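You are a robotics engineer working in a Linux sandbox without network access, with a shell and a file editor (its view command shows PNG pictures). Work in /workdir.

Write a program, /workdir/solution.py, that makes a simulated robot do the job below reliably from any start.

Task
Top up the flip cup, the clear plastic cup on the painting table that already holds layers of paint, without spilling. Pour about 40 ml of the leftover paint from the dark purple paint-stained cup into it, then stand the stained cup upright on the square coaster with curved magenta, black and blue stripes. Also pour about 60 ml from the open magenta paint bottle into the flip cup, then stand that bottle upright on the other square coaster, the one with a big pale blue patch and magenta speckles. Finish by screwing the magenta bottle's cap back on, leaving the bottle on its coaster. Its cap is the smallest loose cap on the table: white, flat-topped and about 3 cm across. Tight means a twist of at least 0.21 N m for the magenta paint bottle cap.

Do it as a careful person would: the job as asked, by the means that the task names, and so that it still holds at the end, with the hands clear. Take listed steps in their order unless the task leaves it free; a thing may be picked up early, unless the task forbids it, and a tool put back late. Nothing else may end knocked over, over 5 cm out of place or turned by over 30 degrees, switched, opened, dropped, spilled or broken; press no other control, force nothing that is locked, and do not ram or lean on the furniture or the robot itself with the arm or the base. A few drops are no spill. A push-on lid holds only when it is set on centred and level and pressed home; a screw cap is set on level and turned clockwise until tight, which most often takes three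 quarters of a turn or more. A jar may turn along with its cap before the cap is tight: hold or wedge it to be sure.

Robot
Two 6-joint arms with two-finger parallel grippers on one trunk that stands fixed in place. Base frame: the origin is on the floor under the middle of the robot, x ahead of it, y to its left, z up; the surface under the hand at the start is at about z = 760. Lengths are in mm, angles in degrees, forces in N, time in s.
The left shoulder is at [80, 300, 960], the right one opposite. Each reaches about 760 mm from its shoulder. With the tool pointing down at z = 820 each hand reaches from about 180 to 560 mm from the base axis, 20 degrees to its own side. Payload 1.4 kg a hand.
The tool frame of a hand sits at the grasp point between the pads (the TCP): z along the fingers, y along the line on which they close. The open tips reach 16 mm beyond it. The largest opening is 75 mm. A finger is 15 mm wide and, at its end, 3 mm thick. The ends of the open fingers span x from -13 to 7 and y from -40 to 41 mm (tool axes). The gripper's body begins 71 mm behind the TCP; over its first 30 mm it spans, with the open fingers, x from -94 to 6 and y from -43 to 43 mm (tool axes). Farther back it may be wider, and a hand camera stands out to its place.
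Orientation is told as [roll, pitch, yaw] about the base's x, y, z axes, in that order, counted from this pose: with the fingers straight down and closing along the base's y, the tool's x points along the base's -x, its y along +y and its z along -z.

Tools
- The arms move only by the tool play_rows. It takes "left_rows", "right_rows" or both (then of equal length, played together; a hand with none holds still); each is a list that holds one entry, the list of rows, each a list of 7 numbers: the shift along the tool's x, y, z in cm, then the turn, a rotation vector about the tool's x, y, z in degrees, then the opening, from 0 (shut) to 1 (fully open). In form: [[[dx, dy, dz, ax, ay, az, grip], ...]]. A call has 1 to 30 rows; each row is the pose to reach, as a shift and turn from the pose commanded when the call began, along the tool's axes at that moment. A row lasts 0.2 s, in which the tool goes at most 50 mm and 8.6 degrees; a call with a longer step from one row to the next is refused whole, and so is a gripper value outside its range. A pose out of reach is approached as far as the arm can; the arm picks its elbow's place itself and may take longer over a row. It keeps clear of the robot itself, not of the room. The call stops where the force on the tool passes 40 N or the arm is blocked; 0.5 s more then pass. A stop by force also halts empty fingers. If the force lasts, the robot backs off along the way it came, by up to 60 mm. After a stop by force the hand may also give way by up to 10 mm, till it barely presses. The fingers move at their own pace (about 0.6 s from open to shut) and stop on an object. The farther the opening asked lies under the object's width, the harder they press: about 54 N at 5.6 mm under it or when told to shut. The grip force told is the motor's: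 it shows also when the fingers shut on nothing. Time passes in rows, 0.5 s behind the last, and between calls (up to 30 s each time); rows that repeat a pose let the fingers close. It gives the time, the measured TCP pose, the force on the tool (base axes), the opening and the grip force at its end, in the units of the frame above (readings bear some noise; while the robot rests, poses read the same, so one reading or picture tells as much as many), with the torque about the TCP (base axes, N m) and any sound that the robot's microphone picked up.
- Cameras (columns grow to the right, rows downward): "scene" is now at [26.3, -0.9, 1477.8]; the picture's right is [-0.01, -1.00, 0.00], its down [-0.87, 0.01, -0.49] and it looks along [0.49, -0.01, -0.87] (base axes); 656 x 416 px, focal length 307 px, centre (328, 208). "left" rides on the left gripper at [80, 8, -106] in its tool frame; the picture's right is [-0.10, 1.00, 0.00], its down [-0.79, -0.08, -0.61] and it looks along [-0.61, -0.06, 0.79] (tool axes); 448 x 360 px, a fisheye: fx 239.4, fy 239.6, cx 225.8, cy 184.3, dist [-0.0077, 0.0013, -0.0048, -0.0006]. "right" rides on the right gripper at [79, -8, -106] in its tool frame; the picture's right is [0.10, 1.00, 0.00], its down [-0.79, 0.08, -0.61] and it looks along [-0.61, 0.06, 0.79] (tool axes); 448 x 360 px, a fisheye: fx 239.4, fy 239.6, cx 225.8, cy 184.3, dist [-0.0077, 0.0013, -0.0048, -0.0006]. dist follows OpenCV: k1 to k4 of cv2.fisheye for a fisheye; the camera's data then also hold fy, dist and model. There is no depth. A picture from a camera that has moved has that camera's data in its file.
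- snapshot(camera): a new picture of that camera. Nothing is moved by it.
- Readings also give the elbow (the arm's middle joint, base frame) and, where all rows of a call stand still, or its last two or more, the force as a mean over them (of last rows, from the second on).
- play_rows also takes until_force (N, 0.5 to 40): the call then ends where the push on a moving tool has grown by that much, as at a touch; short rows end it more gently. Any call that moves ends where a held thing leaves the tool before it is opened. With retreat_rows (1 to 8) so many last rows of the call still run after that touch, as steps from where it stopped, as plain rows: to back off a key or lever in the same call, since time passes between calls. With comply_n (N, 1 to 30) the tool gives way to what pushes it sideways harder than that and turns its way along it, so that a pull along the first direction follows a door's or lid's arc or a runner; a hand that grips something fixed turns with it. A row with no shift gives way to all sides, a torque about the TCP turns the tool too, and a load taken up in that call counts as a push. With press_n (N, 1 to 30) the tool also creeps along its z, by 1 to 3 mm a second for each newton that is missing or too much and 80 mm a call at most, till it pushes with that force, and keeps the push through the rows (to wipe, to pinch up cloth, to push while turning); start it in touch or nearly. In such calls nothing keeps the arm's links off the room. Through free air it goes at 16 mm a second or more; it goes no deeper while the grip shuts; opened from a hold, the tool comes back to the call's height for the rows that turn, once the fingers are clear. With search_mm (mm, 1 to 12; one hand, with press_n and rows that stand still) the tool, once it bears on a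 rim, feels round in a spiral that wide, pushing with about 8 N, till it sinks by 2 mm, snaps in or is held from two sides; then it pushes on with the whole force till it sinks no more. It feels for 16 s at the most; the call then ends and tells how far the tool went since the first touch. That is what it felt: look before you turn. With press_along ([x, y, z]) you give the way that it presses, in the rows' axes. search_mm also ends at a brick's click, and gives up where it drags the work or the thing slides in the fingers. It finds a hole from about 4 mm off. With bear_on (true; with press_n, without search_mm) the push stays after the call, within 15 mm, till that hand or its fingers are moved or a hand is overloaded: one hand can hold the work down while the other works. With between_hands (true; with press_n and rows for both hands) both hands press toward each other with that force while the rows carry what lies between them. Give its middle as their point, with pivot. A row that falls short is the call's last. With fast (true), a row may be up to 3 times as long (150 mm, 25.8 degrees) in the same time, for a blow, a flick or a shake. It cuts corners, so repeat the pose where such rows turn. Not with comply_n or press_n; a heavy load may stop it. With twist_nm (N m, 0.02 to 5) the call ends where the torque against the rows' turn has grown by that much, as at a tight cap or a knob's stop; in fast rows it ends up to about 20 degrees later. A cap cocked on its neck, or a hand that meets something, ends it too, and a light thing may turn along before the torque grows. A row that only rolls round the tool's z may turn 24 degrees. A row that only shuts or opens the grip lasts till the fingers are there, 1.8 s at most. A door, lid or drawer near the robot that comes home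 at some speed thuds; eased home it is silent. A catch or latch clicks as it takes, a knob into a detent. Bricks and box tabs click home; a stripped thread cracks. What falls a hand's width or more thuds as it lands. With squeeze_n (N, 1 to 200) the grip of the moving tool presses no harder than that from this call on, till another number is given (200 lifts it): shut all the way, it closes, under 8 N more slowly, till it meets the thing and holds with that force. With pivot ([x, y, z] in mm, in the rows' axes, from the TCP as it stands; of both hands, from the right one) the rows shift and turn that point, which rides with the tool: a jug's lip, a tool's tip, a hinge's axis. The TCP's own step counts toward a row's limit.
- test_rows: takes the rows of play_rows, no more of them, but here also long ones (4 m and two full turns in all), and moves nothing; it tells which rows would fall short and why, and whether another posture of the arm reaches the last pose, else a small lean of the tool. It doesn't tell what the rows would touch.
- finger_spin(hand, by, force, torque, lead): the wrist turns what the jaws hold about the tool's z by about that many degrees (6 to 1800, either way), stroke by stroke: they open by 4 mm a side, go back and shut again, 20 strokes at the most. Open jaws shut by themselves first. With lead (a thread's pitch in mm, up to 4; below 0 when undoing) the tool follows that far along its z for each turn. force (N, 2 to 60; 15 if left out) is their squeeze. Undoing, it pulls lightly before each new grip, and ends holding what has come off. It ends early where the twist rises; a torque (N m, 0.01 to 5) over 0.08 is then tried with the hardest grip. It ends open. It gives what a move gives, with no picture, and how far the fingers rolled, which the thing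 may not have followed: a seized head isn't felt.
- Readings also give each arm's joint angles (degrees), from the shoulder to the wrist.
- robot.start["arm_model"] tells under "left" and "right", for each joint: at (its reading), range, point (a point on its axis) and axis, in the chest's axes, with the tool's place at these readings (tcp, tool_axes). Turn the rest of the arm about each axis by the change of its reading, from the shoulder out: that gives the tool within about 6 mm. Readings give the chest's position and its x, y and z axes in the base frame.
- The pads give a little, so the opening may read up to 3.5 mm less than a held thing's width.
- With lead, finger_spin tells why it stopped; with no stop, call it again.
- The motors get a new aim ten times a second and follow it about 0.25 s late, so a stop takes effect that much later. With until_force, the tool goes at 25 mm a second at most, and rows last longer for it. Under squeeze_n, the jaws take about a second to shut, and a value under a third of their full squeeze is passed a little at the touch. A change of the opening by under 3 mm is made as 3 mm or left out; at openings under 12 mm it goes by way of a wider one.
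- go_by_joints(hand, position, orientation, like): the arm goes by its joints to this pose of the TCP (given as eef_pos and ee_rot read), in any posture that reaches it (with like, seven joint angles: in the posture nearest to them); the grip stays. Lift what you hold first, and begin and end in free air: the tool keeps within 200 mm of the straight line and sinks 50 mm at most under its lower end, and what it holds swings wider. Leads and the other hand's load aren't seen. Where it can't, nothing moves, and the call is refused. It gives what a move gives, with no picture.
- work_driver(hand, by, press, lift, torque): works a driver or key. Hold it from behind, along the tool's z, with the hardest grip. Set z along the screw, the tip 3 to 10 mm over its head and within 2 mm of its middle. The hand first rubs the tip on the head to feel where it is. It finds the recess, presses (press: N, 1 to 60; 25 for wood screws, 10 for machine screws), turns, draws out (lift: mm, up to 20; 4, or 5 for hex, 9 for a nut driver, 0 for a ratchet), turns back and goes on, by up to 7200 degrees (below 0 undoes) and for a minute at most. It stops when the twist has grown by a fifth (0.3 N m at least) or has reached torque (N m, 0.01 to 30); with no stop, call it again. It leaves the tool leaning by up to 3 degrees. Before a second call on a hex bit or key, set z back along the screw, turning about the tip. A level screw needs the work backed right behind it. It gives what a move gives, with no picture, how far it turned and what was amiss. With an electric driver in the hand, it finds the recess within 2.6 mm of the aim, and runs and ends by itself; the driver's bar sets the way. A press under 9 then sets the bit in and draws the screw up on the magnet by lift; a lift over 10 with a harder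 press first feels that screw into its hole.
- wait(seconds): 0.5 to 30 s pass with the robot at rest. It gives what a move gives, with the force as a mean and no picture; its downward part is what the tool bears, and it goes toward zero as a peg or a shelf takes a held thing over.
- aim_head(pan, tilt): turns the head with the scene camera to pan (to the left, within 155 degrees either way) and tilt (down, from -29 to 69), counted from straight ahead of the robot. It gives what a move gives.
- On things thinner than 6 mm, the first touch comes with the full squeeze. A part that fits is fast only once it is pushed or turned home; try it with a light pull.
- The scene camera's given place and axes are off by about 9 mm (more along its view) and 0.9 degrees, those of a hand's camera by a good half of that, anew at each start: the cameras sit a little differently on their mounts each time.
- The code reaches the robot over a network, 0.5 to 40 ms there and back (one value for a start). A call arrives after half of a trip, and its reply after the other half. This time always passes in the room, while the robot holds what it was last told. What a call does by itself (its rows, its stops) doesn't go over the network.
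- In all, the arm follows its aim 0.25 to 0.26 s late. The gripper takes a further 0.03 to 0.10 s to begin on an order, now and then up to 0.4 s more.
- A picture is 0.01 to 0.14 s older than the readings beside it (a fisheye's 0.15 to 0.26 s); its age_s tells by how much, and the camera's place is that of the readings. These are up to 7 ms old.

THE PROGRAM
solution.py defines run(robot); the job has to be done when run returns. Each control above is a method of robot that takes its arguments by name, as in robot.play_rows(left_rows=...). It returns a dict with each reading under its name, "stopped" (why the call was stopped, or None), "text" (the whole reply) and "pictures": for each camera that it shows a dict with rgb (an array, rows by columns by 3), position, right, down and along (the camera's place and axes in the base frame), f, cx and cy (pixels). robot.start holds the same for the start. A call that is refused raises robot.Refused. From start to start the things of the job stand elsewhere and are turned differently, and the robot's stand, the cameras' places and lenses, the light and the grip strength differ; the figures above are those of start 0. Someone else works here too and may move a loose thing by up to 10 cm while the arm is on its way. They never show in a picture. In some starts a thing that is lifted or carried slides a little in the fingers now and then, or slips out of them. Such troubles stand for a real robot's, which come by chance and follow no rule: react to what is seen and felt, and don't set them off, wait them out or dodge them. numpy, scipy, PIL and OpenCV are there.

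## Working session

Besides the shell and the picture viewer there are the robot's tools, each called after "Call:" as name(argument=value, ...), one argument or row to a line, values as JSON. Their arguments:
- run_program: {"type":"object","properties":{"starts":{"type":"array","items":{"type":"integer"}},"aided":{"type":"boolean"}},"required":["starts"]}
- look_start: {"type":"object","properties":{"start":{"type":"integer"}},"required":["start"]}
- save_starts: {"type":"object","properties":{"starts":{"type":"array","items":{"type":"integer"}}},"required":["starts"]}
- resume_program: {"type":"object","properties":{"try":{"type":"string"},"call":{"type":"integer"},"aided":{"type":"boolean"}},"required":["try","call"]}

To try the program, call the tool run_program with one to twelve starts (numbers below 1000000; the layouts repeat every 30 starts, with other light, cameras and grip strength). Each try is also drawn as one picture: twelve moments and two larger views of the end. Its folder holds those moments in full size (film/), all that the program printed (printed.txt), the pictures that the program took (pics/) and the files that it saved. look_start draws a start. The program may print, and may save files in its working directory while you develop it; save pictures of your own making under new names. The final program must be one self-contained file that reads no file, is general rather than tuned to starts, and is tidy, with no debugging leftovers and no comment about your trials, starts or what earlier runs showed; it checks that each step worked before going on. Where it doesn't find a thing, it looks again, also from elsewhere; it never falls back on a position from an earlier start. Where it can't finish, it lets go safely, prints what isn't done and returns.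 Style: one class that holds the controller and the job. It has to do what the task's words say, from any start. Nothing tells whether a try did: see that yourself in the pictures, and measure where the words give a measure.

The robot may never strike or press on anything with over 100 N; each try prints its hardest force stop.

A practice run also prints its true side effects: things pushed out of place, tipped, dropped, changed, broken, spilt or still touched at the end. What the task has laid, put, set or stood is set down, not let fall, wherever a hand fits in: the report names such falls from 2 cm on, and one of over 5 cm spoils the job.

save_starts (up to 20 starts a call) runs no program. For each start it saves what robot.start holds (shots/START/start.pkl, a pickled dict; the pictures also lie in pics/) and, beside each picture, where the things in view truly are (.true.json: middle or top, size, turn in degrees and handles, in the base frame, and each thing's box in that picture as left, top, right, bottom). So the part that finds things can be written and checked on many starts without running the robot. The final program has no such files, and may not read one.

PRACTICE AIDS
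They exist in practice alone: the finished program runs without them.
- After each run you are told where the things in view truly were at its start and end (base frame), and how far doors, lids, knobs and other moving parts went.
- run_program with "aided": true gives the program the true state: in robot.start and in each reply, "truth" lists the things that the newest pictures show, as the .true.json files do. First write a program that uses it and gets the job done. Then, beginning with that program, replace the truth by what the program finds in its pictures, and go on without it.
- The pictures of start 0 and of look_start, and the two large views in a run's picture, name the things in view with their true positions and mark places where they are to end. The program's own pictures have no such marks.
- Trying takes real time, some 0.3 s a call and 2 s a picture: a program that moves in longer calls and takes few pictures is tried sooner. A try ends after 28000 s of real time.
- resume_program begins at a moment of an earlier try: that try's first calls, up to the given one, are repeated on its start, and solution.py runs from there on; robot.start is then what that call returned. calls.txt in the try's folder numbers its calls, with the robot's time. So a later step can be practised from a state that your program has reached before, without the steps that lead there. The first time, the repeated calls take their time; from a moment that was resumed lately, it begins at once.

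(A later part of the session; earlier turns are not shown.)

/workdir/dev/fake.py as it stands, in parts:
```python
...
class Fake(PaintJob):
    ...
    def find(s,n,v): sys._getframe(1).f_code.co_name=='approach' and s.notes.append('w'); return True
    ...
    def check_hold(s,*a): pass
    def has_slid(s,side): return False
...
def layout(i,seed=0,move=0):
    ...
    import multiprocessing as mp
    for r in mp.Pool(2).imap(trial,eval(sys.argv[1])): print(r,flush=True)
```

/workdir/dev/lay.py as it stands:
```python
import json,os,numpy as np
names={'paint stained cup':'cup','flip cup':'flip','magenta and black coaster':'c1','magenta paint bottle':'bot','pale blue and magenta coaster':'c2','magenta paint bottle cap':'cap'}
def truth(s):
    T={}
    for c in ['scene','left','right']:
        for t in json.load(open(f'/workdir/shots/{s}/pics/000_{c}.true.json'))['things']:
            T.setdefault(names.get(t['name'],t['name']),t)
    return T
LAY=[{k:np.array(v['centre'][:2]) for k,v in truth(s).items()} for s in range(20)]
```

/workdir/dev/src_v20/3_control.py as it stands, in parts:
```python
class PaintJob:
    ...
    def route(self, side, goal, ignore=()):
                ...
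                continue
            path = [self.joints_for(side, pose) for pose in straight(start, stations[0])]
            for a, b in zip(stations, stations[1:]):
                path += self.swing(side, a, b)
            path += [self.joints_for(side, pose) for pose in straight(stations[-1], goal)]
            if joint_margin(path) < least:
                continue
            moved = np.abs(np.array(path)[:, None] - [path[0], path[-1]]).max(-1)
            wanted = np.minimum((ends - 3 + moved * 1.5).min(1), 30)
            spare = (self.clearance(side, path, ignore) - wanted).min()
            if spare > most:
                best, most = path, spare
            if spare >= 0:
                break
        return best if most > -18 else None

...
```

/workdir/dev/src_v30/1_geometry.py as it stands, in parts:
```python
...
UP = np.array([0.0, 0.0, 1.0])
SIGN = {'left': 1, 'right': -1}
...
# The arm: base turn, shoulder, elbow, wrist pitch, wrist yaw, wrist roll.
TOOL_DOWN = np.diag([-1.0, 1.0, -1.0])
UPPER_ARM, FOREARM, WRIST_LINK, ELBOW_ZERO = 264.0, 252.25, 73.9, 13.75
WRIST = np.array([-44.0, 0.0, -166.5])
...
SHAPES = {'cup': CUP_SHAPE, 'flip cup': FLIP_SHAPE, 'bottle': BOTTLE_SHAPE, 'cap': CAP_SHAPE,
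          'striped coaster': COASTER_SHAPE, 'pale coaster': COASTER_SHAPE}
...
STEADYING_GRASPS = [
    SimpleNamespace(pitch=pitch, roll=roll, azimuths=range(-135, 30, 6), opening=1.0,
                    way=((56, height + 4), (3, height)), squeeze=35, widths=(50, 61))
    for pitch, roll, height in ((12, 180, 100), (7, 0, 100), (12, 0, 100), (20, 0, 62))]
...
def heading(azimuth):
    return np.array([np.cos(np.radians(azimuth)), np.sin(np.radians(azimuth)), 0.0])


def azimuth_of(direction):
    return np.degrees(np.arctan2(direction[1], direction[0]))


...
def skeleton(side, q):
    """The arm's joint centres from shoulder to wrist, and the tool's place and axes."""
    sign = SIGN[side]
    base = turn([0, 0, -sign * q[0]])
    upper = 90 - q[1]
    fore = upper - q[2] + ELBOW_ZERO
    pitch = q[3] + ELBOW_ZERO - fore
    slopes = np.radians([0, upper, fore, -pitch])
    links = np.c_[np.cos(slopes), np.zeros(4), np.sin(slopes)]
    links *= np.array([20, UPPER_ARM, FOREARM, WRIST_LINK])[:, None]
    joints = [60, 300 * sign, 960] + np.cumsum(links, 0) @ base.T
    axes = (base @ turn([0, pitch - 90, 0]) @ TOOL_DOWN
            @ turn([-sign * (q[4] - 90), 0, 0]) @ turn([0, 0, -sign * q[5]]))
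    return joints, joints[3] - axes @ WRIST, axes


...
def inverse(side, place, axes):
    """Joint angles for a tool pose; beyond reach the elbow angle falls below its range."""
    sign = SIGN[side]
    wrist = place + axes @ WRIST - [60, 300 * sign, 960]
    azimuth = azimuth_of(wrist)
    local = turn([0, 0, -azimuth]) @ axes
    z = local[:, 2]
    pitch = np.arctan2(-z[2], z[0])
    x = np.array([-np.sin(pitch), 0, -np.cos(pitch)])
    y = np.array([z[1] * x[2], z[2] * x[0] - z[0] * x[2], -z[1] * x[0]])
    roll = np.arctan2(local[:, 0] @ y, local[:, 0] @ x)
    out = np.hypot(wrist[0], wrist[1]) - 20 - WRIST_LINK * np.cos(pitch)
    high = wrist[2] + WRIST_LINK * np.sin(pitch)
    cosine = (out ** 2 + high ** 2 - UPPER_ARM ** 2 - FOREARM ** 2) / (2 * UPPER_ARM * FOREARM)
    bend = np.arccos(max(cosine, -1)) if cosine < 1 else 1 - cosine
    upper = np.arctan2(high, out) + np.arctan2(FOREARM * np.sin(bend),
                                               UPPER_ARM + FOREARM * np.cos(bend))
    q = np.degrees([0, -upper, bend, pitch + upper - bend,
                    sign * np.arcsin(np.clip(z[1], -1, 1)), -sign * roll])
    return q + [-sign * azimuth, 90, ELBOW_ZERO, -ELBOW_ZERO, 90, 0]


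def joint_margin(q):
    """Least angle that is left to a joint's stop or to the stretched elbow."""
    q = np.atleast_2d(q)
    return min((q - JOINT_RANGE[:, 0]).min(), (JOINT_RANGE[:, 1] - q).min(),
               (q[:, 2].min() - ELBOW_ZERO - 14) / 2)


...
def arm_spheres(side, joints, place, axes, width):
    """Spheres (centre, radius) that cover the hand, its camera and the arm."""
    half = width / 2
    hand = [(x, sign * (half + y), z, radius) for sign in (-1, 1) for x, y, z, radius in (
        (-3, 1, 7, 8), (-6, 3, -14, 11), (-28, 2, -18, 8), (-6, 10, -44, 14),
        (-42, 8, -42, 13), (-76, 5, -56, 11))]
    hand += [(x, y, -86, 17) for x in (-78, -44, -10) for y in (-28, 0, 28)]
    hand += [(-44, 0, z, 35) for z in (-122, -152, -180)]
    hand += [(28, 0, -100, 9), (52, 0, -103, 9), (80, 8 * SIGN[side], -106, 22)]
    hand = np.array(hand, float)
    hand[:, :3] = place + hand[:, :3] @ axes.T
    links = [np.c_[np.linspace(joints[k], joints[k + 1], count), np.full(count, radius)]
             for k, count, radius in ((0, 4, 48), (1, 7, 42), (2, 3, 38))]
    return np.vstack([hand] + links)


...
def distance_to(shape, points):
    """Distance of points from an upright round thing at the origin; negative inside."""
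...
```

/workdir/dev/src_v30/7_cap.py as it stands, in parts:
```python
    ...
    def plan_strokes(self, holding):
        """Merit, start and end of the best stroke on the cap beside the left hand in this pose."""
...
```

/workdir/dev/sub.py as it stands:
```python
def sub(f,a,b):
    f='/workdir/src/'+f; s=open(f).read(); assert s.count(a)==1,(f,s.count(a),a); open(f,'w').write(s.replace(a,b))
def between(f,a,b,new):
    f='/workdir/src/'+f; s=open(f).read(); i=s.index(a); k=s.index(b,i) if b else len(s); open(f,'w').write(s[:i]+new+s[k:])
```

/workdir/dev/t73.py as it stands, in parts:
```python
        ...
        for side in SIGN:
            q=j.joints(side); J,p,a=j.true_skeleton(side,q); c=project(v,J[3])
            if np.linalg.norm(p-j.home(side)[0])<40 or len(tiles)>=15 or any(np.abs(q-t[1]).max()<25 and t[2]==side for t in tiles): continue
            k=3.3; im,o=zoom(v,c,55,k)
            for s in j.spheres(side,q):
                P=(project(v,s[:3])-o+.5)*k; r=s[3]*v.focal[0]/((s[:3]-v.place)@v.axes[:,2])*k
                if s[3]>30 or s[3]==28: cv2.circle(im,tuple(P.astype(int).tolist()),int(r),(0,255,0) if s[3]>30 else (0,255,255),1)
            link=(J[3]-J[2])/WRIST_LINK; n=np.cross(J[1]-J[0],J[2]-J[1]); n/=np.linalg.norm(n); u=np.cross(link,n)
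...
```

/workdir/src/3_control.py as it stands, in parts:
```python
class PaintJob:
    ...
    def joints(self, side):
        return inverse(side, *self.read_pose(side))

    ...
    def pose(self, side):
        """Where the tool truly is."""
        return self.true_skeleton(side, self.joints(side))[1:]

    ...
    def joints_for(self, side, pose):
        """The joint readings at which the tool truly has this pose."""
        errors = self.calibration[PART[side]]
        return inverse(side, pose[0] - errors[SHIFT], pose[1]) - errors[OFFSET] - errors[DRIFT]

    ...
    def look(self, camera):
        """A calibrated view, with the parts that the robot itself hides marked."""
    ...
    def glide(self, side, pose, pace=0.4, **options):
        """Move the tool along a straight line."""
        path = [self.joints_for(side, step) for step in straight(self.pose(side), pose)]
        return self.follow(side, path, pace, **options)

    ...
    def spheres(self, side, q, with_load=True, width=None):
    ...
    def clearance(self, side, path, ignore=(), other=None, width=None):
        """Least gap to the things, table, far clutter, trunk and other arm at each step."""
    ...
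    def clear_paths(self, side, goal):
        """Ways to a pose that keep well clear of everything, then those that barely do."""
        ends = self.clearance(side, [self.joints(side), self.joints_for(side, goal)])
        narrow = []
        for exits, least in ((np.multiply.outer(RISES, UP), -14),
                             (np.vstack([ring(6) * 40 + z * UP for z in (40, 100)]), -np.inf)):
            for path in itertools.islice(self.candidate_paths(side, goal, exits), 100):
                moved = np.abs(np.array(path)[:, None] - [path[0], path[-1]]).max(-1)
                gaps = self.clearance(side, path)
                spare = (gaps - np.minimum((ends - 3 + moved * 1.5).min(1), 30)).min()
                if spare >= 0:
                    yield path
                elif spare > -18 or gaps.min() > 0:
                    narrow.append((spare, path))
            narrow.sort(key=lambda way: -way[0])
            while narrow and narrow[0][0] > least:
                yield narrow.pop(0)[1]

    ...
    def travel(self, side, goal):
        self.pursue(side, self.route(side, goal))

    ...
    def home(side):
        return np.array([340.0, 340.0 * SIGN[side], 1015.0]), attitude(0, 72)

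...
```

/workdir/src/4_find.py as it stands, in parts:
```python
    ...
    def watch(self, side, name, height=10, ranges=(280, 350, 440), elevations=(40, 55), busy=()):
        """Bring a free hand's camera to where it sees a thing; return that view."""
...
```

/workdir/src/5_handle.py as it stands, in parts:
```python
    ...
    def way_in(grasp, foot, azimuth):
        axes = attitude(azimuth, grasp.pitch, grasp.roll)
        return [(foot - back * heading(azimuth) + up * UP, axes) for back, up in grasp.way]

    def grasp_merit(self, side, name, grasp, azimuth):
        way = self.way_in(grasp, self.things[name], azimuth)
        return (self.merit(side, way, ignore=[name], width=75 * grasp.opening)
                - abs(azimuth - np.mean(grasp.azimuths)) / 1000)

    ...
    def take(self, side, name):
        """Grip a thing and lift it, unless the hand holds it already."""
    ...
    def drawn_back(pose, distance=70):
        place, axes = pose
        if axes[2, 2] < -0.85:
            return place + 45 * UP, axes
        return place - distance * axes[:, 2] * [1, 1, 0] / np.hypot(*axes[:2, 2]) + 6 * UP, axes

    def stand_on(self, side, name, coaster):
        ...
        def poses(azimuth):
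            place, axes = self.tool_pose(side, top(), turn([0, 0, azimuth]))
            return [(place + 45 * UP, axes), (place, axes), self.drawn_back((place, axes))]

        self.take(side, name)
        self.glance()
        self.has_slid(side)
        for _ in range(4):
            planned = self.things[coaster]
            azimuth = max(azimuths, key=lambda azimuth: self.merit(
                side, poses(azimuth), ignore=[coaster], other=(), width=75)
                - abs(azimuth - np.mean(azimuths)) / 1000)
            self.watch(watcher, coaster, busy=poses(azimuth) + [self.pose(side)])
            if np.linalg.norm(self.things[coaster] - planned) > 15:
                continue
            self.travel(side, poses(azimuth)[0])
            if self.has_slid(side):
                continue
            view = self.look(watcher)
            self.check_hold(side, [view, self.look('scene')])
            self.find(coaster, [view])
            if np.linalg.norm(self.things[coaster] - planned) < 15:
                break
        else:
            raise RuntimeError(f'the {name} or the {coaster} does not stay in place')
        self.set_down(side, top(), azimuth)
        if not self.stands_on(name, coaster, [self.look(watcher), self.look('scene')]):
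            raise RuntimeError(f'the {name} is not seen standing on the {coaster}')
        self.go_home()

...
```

```bash
cd /workdir/dev; python3 - <<'E'
from sub import *
sub('1_geometry.py','''    return np.vstack([hand] + links)
''','''    link = (joints[3] - joints[2]) / WRIST_LINK
    yaw_axis = np.cross(link, np.cross(UP, heading(azimuth_of(joints[0] - SHOULDERS[side]))))
    motor = [[*(joints[3] - back * link + out * yaw_axis), 35]
             for back, out in ((0, 45), (0, 70), (22, 68), (40, 30))]
    return np.vstack([hand, motor] + links)
''')
sub('1_geometry.py',"TOOL_DOWN = np.diag","SHOULDERS = {side: np.array([60.0, 300.0 * sign, 960.0]) for side, sign in SIGN.items()}\nTOOL_DOWN = np.diag")
sub('1_geometry.py',"joints = [60, 300 * sign, 960] + np.cumsum","joints = SHOULDERS[side] + np.cumsum")
sub('1_geometry.py',"wrist = place + axes @ WRIST - [60, 300 * sign, 960]","wrist = place + axes @ WRIST - SHOULDERS[side]")
sub('3_control.py','''                spare = (gaps - np.minimum((ends - 3 + moved * 1.5).min(1), 30)).min()
                if spare >= 0:
                    yield path
                elif spare > -18 or gaps.min() > 0:
                    narrow.append((spare, path))
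''','''                wanted = np.minimum((ends - 3 + moved * 1.5).min(1), 30)
                if np.all(gaps >= wanted):
                    yield path
                elif np.all(gaps > np.minimum(wanted - 6, 0)):
                    narrow.append(((gaps - wanted).min(), path))
''')
sub('5_handle.py','''            return [(place + 45 * UP, axes), (place, axes), self.drawn_back((place, axes))]
''','''            return [(place + rise * UP, axes) for rise in (115, 45, 0)] + [self.drawn_back((place, axes))]
''')
between('5_handle.py','''                side, poses(azimuth), ignore=[coaster]''','''        else:
            raise RuntimeError(f'the {name} or the {coaster}''','''                side, poses(azimuth)[1:], ignore=[coaster], other=(), width=75)
                - abs(azimuth - np.mean(azimuths)) / 1000)
            high, low = poses(azimuth)[:2]
            self.watch(watcher, coaster, busy=poses(azimuth) + [self.pose(side)])
            if np.linalg.norm(self.things[coaster] - planned) > 15:
                continue
            self.travel(side, low)
            if self.has_slid(side):
                continue
            view = self.look(watcher)
            self.check_hold(side, [view, self.look('scene')])
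            seen = self.find(coaster, [view])
            if not seen:
                self.glide(side, high)
                seen = self.find(coaster, [self.look(watcher)])
            if seen and np.linalg.norm(self.things[coaster] - planned) < 15:
                break
''')
E
sed -i 's/if s\[3\]>30 or s\[3\]==28/if s[3]>30/' t73.py; OMP_NUM_THREADS=1 python3 t73.py 035_start18 035_start6 035_start10; nproc; sed -i 's/mp.Pool(2)/mp.Pool(4)/' fake.py; OMP_NUM_THREADS=1 python3 fake.py '[(i,1) for i in range(20)]' | cut -c1-260
```

```text
2
(0, 1) gap(24, 'p1 left') w | cup p42 -79/0.7 | w | way(-75, -165)/1.0 cam310,-150 | down -79 | w | bottle p12 35/1.0 | way(10, 85)/1.0 cam360,105 | down 19 | cap p65 18/0.8 | w | bottle p12 -105/0.9 | stroke 72,0/1.3 8s
(1, 1) gap(24, 'p1 left') w | cup p42 -79/0.7 | way(-75, -165)/1.0 cam310,-150 | down -79 | w | bottle p12 27/1.0 | w | way(10, 85)/1.0 cam360,105 | down 19 | cap p65 18/0.8 | w | bottle p12 -105/0.7 | stroke 88,8/1.5 10s
(2, 1) gap(0, 'end left') w | cup p42 -79/0.7 | w | way(-85, -175)/1.0 cam310,-165 | down -87 | w | bottle p12 43/0.9 | w | way(15, 90)/1.0 cam270,90 | down 67 | cap p65 18/0.8 | w | bottle p12 -111/0.2 | stroke 96,16/1.5 8s
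(3, 1) gap(24, 'p1 left') w | cup p42 -79/0.7 | w | way(-90, -180)/0.9 cam310,-150 | down -79 | w | bottle p12 51/1.0 | way(15, 90)/1.0 cam270,90 | down 67 | cap p65 18/0.8 | w | bottle p12 -117/0.6 | stroke 104,24/1.5 9s
(4, 1) gap(17, 'end right') w | cup p42 -79/0.7 | w | way(-70, -160)/0.9 cam310,-135 | down -79 | w | bottle p12 19/1.0 | w | way(10, 85)/1.0 cam310,105 | down 19 | cap p65 18/0.8 | w | bottle p20 -27/0.8 | stroke 88,8/0.9 10s
(5, 1) gap(24, 'p1 left') w | cup p42 -87/0.7 | w | way(-80, -170)/1.0 cam360,-150 | down -79 | w | bottle p12 51/1.0 | way(15, 90)/1.0 cam270,90 | down 83 | cap p65 18/0.8 | w | bottle p12 -117/0.8 | stroke 96,16/1.5 8s
(6, 1) gap(-2, 'p2 right') w | cup p42 -87/0.7 | w | way(-80, -155)/0.9 cam310,-135 | down -87 | w | bottle p12 19/0.6 | way(10, 85)/1.0 cam310,90 | down 19 | cap p65 18/0.8 | w | bottle p20 -33/0.8 | stroke 80,0/1.0 10s
(7, 1) gap(23, 'end right') w | cup p42 -79/0.7 | w | way(-75, -150)/0.8 cam360,-135 | down -103 | w | bottle p12 35/1.0 | way(10, 85)/1.0 cam360,135 | down 11 | cap p65 18/0.8 | w | bottle p7 -93/0.9 | stroke 88,8/1.1 9s
(8, 1) gap(-2, 'p2 right') w | cup p42 -79/0.7 | way(-80, -170)/1.0 cam310,-150 | down -87 | w | bottle p12 19/0.6 | w | way(15, 90)/1.0 cam310,90 | down -5 | cap p65 82/0.7 | w | bottle p7 -51/0.9 | stroke 88,8/1.1 11s
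(9, 1) gap(-2, 'p2 right') w | cup p42 -79/0.7 | w | way(-70, -145)/0.9 cam310,-135 | down -79 | w | bottle p12 19/0.6 | way(10, 85)/1.0 cam360,105 | down 19 | cap p65 90/0.7 | w | bottle p7 -45/0.9 | stroke 72,-8/1.1 11s
(10, 1) gap(24, 'p1 left') w | cup p42 -79/0.7 | w | way(-85, -175)/1.0 cam310,-150 | down -87 | w | bottle p12 43/1.0 | way(15, 90)/1.0 cam270,90 | down 75 | cap p65 18/0.8 | w | bottle p12 -111/0.9 | stroke 104,24/1.5 9s
(11, 1) gap(10, 'end right') w | cup p42 -79/0.7 | w | way(-70, -160)/1.0 cam310,-135 | down -87 | w | bottle p12 3/0.8 | w | way(15, 90)/1.0 cam360,105 | down -5 | cap p65 18/0.7 | w | bottle p7 -45/1.0 | stroke 72,-8/1.1 13s
(12, 1) gap(-2, 'p2 right') w | cup p42 -71/0.7 | w | way(-65, -155)/1.0 cam310,-135 | down -79 | w | bottle p12 19/0.6 | way(10, 85)/1.0 cam310,105 | down 19 | cap p65 18/0.8 | w | bottle p12 -45/1.0 | stroke 72,-8/0.7 11s
(13, 1) gap(24, 'p1 left') w | cup p42 -79/0.7 | w | way(-75, -150)/1.0 cam270,-105 | down -87 | w | bottle p12 11/1.0 | way(15, 90)/1.0 cam310,120 | down 67 | cap p65 18/0.8 | w | bottle p12 -111/0.6 | stroke 96,16/1.5 8s
(14, 1) gap(3, 'cap left') w | cup p42 -87/0.7 | way(-85, -175)/1.0 cam310,-135 | down -103 | w | bottle p12 27/1.0 | w | way(15, 90)/1.0 cam270,90 | down 67 | cap p65 26/0.7 | bottle p20 -21/0.4 | stroke 104,24/1.0 9s
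(15, 1) gap(22, 'cap left') w | cup p42 -71/0.7 | w | way(-70, -145)/1.0 cam310,-120 | down -79 | w | bottle p12 51/1.0 | w | way(15, 90)/1.0 cam270,90 | down 67 | cap p65 18/0.8 | w | bottle p12 -111/0.6 | stroke 104,24/1.5 7s
(16, 1) gap(3, 'cap left') w | cup p42 -79/0.7 | way(-70, -160)/1.0 cam310,-120 | down -79 | w | bottle p12 35/1.0 | w | way(20, 95)/1.0 cam270,105 | down 67 | cap p65 26/0.8 | w | bottle p12 -105/0.2 | stroke 88,8/1.5 11s
(17, 1) gap(11, 'p2 right') w | cup p42 -79/0.5 | way(-80, -170)/1.0 cam310,-150 | down -79 | w | bottle p12 3/0.8 | way(10, 85)/1.0 cam360,105 | down 19 | cap p65 18/0.8 | w | bottle p12 -111/0.8 | stroke 72,-8/1.5 7s
(18, 1) gap(14, 'cap left') w | cup p42 -87/0.7 | way(-70, -145)/1.0 cam310,-120 | down -87 | w | bottle p12 35/1.0 | w | way(15, 90)/1.0 cam270,90 | down 75 | cap p65 18/0.8 | w | bottle p7 -99/0.6 | stroke 112,48/1.2 11s
(19, 1) gap(0, 'cap left') w | cup p42 -79/0.7 | w | way(-80, -170)/1.0 cam310,-150 | down -87 | w | bottle p12 19/1.0 | way(15, 90)/1.0 cam270,90 | down 75 | cap p65 26/0.8 | w | bottle p12 -117/0.1 | stroke 96,16/1.5 10s
```

View /workdir/view/a.png

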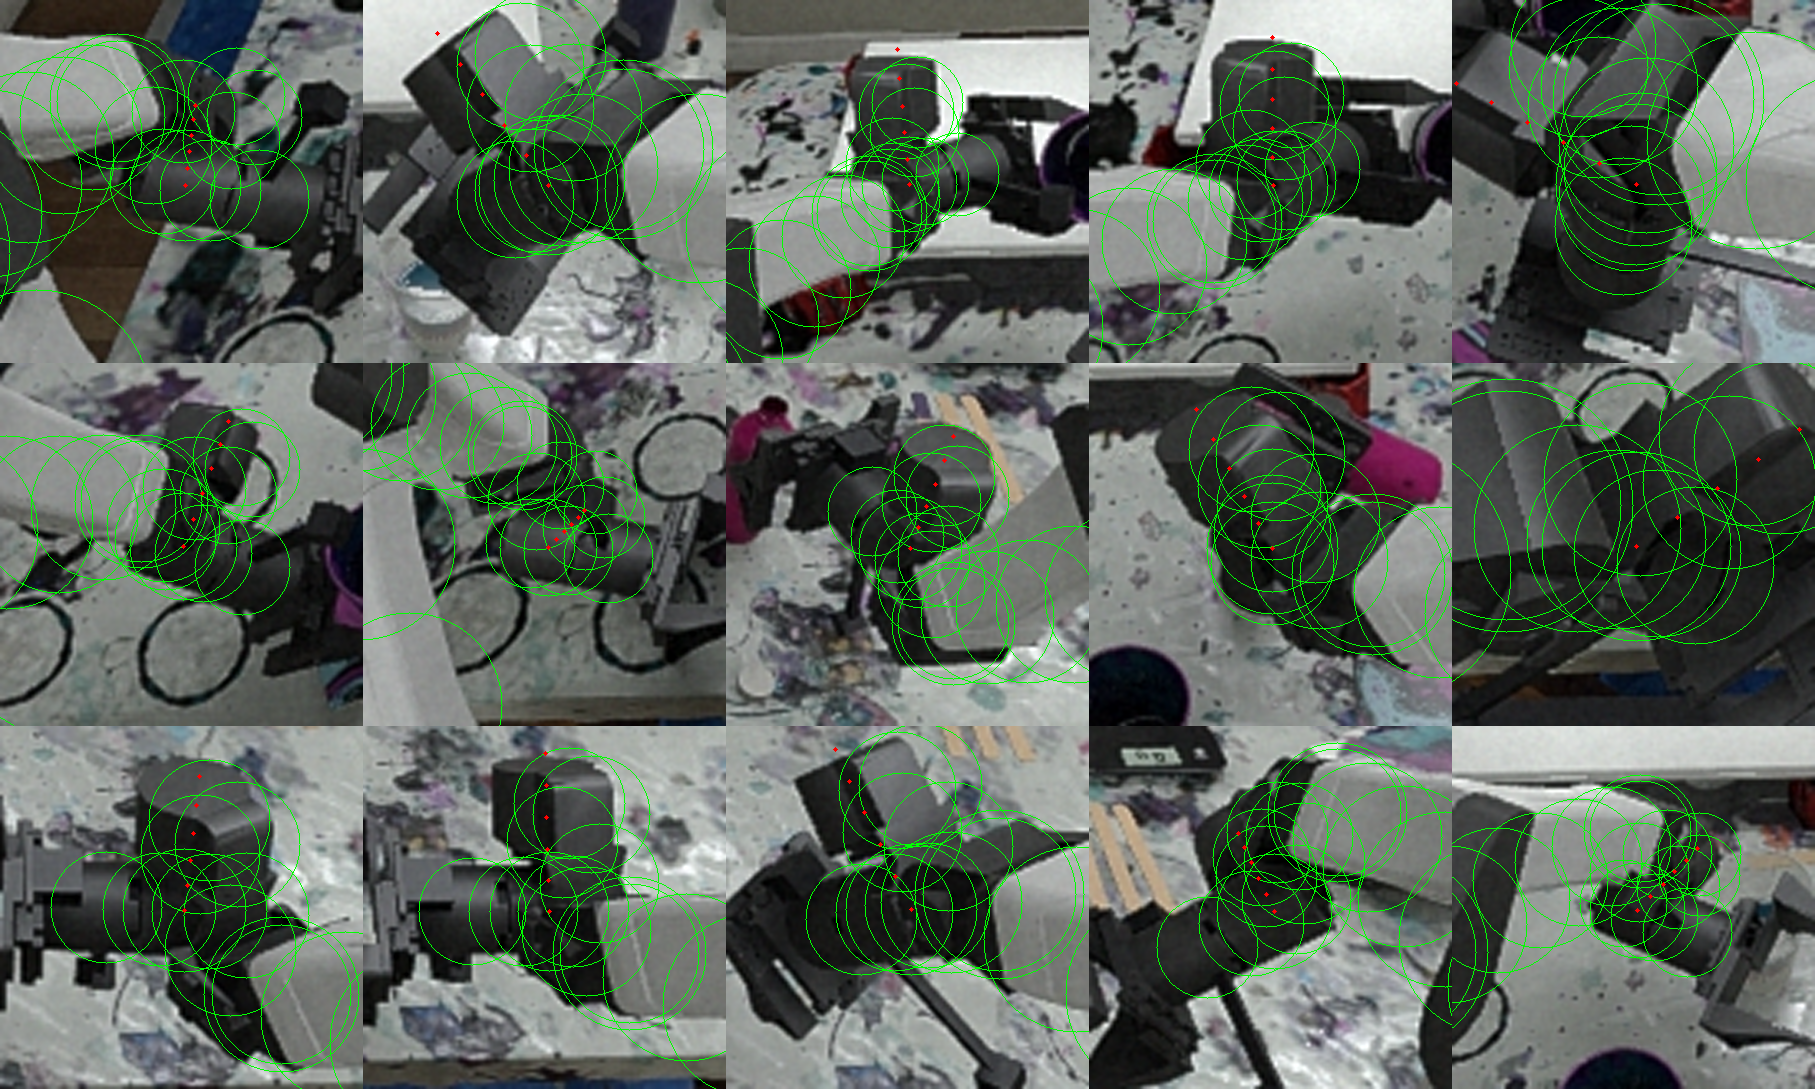

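```bash
cd /workdir/dev; python3 - <<'E'
from sub import *
sub('1_geometry.py',"heading(azimuth_of(joints[0] - SHOULDERS[side]))","heading(azimuth_of(joints[3] - joints[0]))")
sub('1_geometry.py',"((0, 45), (0, 70), (22, 68), (40, 30))","((0, 45), (0, 71), (16, 70), (38, 26))")
E
OMP_NUM_THREADS=1 python3 t73.py 035_start18 035_start6 035_start10; python3 -c "
import cv2; a=cv2.imread('/workdir/view/a.png'); cv2.imwrite('/workdir/view/a.png',cv2.resize(a,None,fx=.7,fy=.7,interpolation=cv2.INTER_AREA))"; sed -i 's/mp.Pool(4)/mp.Pool(2)/' fake.py; OMP_NUM_THREADS=1 python3 fake.py '[(i,1) for i in range(20)]' | sed 's/ w |//g' | cut -c1-260
```

```text
(0, 1) gap(24, 'p1 left') cup p42 -79/0.7 | way(-75, -165)/1.0 cam310,-150 | down -79 | bottle p12 35/1.0 | way(10, 85)/1.0 cam360,105 | down 19 | cap p65 18/0.8 | bottle p12 -105/0.9 | stroke 72,0/1.3 6s
(1, 1) gap(24, 'p1 left') cup p42 -79/0.7 | way(-75, -165)/1.0 cam310,-150 | down -79 | bottle p12 27/1.0 | way(10, 85)/1.0 cam360,105 | down 19 | cap p65 18/0.8 | bottle p12 -105/0.7 | stroke 88,8/1.5 8s
(2, 1) gap(0, 'end left') cup p42 -79/0.7 | way(-85, -175)/1.0 cam310,-165 | down -87 | bottle p12 43/0.9 | way(15, 90)/1.0 cam270,90 | down 67 | cap p65 18/0.8 | bottle p12 -111/0.2 | stroke 96,16/1.5 6s
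(3, 1) gap(24, 'p1 left') cup p42 -79/0.7 | way(-90, -180)/0.9 cam310,-150 | down -79 | bottle p12 51/1.0 | way(15, 90)/1.0 cam270,90 | down 67 | cap p65 18/0.8 | bottle p12 -117/0.6 | stroke 104,24/1.5 6s
(4, 1) gap(17, 'end right') cup p42 -79/0.7 | way(-70, -160)/0.9 cam310,-135 | down -79 | bottle p12 19/1.0 | way(10, 85)/1.0 cam310,105 | down 19 | cap p65 18/0.8 | bottle p20 -27/0.8 | stroke 88,8/0.9 9s
(5, 1) gap(24, 'p1 left') cup p42 -87/0.7 | way(-80, -170)/1.0 cam360,-150 | down -79 | bottle p12 51/1.0 | way(15, 90)/1.0 cam270,90 | down 83 | cap p65 18/0.8 | bottle p12 -117/0.8 | stroke 96,16/1.5 8s
(6, 1) gap(-2, 'p2 right') cup p42 -87/0.7 | way(-80, -155)/0.9 cam310,-135 | down -87 | bottle p12 19/0.6 | way(10, 85)/1.0 cam310,90 | down 19 | cap p65 18/0.8 | bottle p20 -33/0.8 | stroke 80,0/1.0 9s
(7, 1) gap(23, 'end right') cup p42 -79/0.7 | way(-75, -150)/0.8 cam360,-135 | down -103 | bottle p12 35/1.0 | way(10, 85)/1.0 cam360,135 | down 11 | cap p65 18/0.8 | bottle p7 -93/0.9 | stroke 88,8/1.1 8s
(8, 1) gap(-2, 'p2 right') cup p42 -79/0.7 | way(-80, -170)/1.0 cam310,-150 | down -87 | bottle p12 19/0.6 | way(15, 90)/1.0 cam310,90 | down -5 | cap p65 82/0.7 | bottle p7 -51/0.9 | stroke 88,8/1.1 10s
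(9, 1) gap(-2, 'p2 right') cup p42 -79/0.7 | way(-70, -145)/0.9 cam310,-135 | down -79 | bottle p12 19/0.6 | way(10, 85)/1.0 cam360,105 | down 19 | cap p65 90/0.7 | bottle p7 -45/0.9 | stroke 72,-8/1.1 9s
(10, 1) gap(24, 'p1 left') cup p42 -79/0.7 | way(-85, -175)/1.0 cam310,-150 | down -87 | bottle p12 43/1.0 | way(15, 90)/1.0 cam270,90 | down 75 | cap p65 18/0.8 | bottle p12 -111/0.9 | stroke 104,24/1.5 7s
(11, 1) gap(10, 'end right') cup p42 -79/0.7 | way(-70, -160)/1.0 cam310,-135 | down -87 | bottle p12 3/0.8 | way(15, 90)/1.0 cam360,105 | down -5 | cap p65 18/0.7 | bottle p7 -45/1.0 | stroke 72,-8/1.1 10s
(12, 1) gap(-2, 'p2 right') cup p42 -71/0.7 | way(-65, -155)/1.0 cam310,-135 | down -79 | bottle p12 19/0.6 | way(10, 85)/1.0 cam310,105 | down 19 | cap p65 18/0.8 | bottle p12 -45/1.0 | stroke 72,-8/0.7 9s
(13, 1) gap(24, 'p1 left') cup p42 -79/0.7 | way(-75, -150)/1.0 cam270,-105 | down -87 | bottle p12 11/1.0 | way(15, 90)/1.0 cam310,120 | down 67 | cap p65 18/0.8 | bottle p12 -111/0.6 | stroke 96,16/1.5 6s
(14, 1) gap(3, 'cap left') cup p42 -87/0.7 | way(-85, -175)/1.0 cam310,-135 | down -103 | bottle p12 27/1.0 | way(15, 90)/1.0 cam270,90 | down 67 | cap p65 26/0.7 | bottle p20 -21/0.4 | stroke 104,24/1.0 7s
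(15, 1) gap(22, 'cap left') cup p42 -71/0.7 | way(-70, -145)/1.0 cam310,-120 | down -79 | bottle p12 51/1.0 | way(15, 90)/1.0 cam270,90 | down 67 | cap p65 18/0.8 | bottle p12 -111/0.6 | stroke 104,24/1.5 6s
(16, 1) gap(3, 'cap left') cup p42 -79/0.7 | way(-70, -160)/1.0 cam310,-120 | down -79 | bottle p12 35/1.0 | way(20, 95)/1.0 cam270,105 | down 67 | cap p65 26/0.8 | bottle p12 -105/0.2 | stroke 88,8/1.5 9s
(17, 1) gap(11, 'p2 right') cup p42 -79/0.5 | way(-80, -170)/1.0 cam310,-150 | down -79 | bottle p12 3/0.8 | way(10, 85)/1.0 cam360,105 | down 19 | cap p65 18/0.8 | bottle p12 -111/0.8 | stroke 72,-8/1.5 6s
(18, 1) gap(14, 'cap left') cup p42 -87/0.7 | way(-70, -145)/1.0 cam310,-120 | down -87 | bottle p12 35/1.0 | way(15, 90)/1.0 cam270,90 | down 75 | cap p65 18/0.8 | bottle p7 -99/0.6 | stroke 112,48/1.2 10s
(19, 1) gap(0, 'cap left') cup p42 -79/0.7 | way(-80, -170)/1.0 cam310,-150 | down -87 | bottle p12 19/1.0 | way(15, 90)/1.0 cam270,90 | down 75 | cap p65 26/0.8 | bottle p12 -117/0.1 | stroke 96,16/1.5 9s
```

View /workdir/view/a.png

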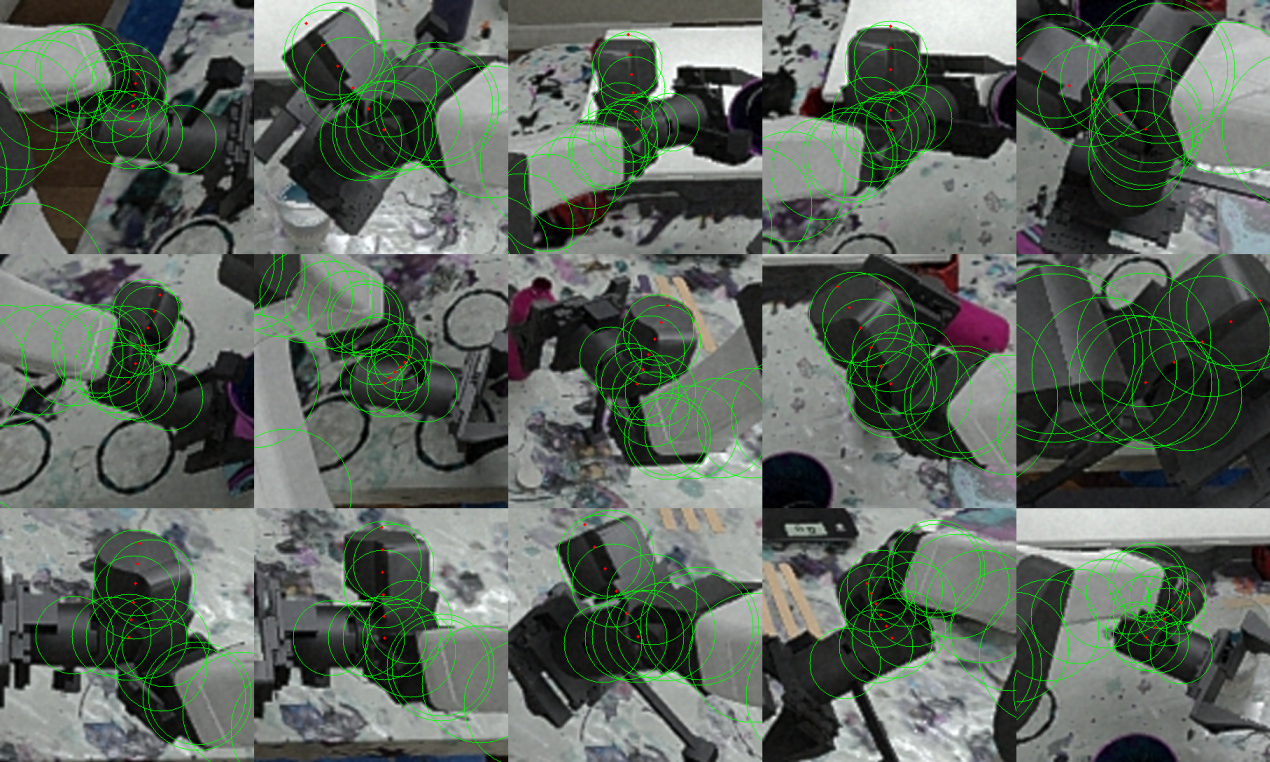

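```bash
cd /workdir/dev; sed -e 's/c=project(v,J\[3\])/c=project(v,(J[3]+2*p)\/3)/' -e 's/if s\[3\]>30: cv2.circle(im,tuple(P.astype(int).tolist()),int(r),(0,255,0) if s\[3\]>30 else (0,255,255),1)/cv2.circle(M,tuple(P.astype(int).tolist()),int(r),1,-1)/' -e 's/k=3.3; im,o=zoom(v,c,55,k)/k=3; im,o=zoom(v,c,55,k); M=np.zeros(im.shape[:2],np.uint8)/' -e 's/            for t in range(0,101,20).*/            im[M>0]=im[M>0]*.7+np.array([0,75,0])/' t73.py > t74.py; OMP_NUM_THREADS=1 python3 t74.py 035_start18 035_start6 035_start10
cat > t75.py <<'E'
from fake import *
for i in eval(sys.argv[1]):
    T,cal=layout(i,1); j=Fake(T,cal)
    for n,c in(('cup','striped coaster'),('bottle','pale coaster')): T[n]=T[c]+7*UP
    j.take('right','cap'); j.travel('right',j.home('right')); C=[]
    for gi,g in enumerate(STEADYING_GRASPS):
        for az in g.azimuths:
            m=j.grasp_merit('left','bottle',g,az)
            if m>-8:
                W=j.way_in(g,T['bottle'],az); s=j.plan_strokes(W[-1]); Q=[j.joints_for('left',p) for p in W]; S=np.vstack([j.spheres('left',q,width=75) for q in Q]); n=len(S)//2
                d={k:distance_to(SHAPES[k],S[:,:3]-T[k])-S[:,3] for k in('cup','flip cup')}
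                C.append((m+s[0],f'g{gi} {az} m{m:.2f} s{s[0]:.2f} {s[1]},{s[2]} jm{joint_margin(Q):.0f} gap{j.clearance("left",Q,ignore=["bottle"],width=75).min():.0f}'+''.join(f' {k}:{v.min():.0f}#{v.argmin()%n}' for k,v in d.items())))
    C.sort(reverse=True); print(i); seen={}
    for t,s in C:
        seen[s[:2]]=seen.get(s[:2],0)+1
        if seen[s[:2]]<=2 and t>-1: print(f'   {t:.2f}',s)
E
OMP_NUM_THREADS=1 python3 t75.py '(2,14,16,19,18,3,13)'
```

```text
2
   1.66 g0 -111 m0.16 s1.50 96,16 jm11 gap2 cup:2#9 flip cup:59#3
   1.55 g0 -117 m0.05 s1.50 96,16 jm2 gap11 cup:11#9 flip cup:54#3
   1.43 g3 -117 m0.45 s0.99 96,16 jm10 gap14 cup:14#3 flip cup:54#10
   1.35 g3 -111 m0.36 s0.99 96,16 jm19 gap6 cup:6#3 flip cup:57#10
   1.20 g1 -111 m-0.04 s1.24 104,32 jm6 gap0 cup:0#3 flip cup:56#9
   1.14 g2 -21 m0.40 s0.75 112,32 jm25 gap6 cup:13#9 flip cup:107#6
   1.10 g2 -9 m0.36 s0.75 104,24 jm27 gap6 cup:34#9 flip cup:110#0
14
   1.39 g3 -21 m0.44 s0.95 104,24 jm44 gap8 cup:8#9 flip cup:79#6
   1.27 g2 -15 m0.55 s0.72 104,24 jm37 gap12 cup:13#9 flip cup:77#6
   1.26 g3 -15 m0.31 s0.95 104,24 jm41 gap4 cup:16#10 flip cup:81#6
   1.23 g2 -9 m0.49 s0.74 104,24 jm30 gap10 cup:24#9 flip cup:80#6
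   0.25 g1 -21 m-0.88 s1.13 96,16 jm20 gap-1 cup:3#9 flip cup:74#6
16
   1.69 g0 -105 m0.19 s1.50 88,8 jm10 gap3 cup:3#43 flip cup:25#29
   1.66 g0 -111 m0.16 s1.50 88,8 jm3 gap15 cup:20#20 flip cup:15#29
   1.58 g3 -105 m0.59 s0.99 96,16 jm14 gap14 cup:14#18 flip cup:46#28
   1.28 g3 -99 m0.29 s0.99 96,16 jm18 gap4 cup:4#21 flip cup:72#28
   1.09 g2 -99 m0.18 s0.92 104,48 jm10 gap3 cup:3#18 flip cup:71#9
   0.91 g2 -21 m0.17 s0.75 112,32 jm7 gap3 cup:62#9 flip cup:130#6
   -0.05 g1 -99 m-1.22 s1.16 104,40 jm5 gap-1 cup:-1#18 flip cup:71#9
19
   1.64 g0 -117 m0.14 s1.50 96,16 jm7 gap4 cup:4#9 flip cup:30#29
   1.43 g3 -45 m0.48 s0.95 96,16 jm18 gap8 cup:8#9 flip cup:99#6
   1.40 g3 -117 m0.41 s0.99 96,16 jm13 gap9 cup:9#3 flip cup:31#28
   1.27 g2 -33 m0.52 s0.75 112,32 jm17 gap10 cup:17#9 flip cup:101#6
   1.22 g2 -39 m0.47 s0.75 112,32 jm15 gap8 cup:8#9 flip cup:98#6
18
   1.83 g1 -99 m0.60 s1.23 112,48 jm23 gap14 cup:17#41 flip cup:14#20
   1.76 g2 -93 m0.81 s0.95 112,56 jm32 gap25 cup:25#44 flip cup:26#9
   1.71 g1 -93 m0.52 s1.19 112,56 jm28 gap11 cup:11#44 flip cup:25#9
   1.69 g3 -63 m0.74 s0.95 112,32 jm28 gap20 cup:29#44 flip cup:72#10
   1.68 g2 -87 m0.76 s0.93 112,64 jm36 gap22 cup:22#44 flip cup:32#9
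   1.65 g3 -69 m0.69 s0.96 112,32 jm30 gap17 cup:17#44 flip cup:63#10
3
   2.13 g0 -117 m0.63 s1.50 104,24 jm8 gap46 cup:73#40 flip cup:46#29
   1.94 g1 -99 m0.71 s1.22 112,48 jm11 gap27 cup:27#43 flip cup:71#9
   1.92 g2 -99 m0.95 s0.97 112,48 jm14 gap40 cup:40#44 flip cup:71#9
   1.84 g2 -93 m0.90 s0.95 112,56 jm20 gap31 cup:31#44 flip cup:76#9
   1.84 g1 -93 m0.65 s1.19 112,56 jm17 gap17 cup:17#44 flip cup:77#9
   1.74 g3 -69 m0.78 s0.96 112,32 jm26 gap22 cup:26#23 flip cup:94#10
   1.74 g3 -93 m0.76 s0.99 112,32 jm26 gap22 cup:23#23 flip cup:76#10
13
   2.15 g0 -111 m0.65 s1.50 96,16 jm8 gap33 cup:33#9 flip cup:42#0
   1.73 g3 -105 m0.74 s0.99 104,24 jm17 gap22 cup:29#3 flip cup:47#6
   1.72 g3 -111 m0.74 s0.99 96,16 jm16 gap22 cup:36#3 flip cup:42#10
   1.60 g1 -99 m0.42 s1.18 104,48 jm8 gap15 cup:15#18 flip cup:44#6
   1.59 g2 -111 m0.62 s0.98 96,40 jm8 gap31 cup:31#3 flip cup:41#6
   1.53 g2 -105 m0.56 s0.97 104,48 jm9 gap23 cup:23#3 flip cup:42#6
   1.48 g1 -105 m0.26 s1.22 104,40 jm4 gap23 cup:23#3 flip cup:42#6
```

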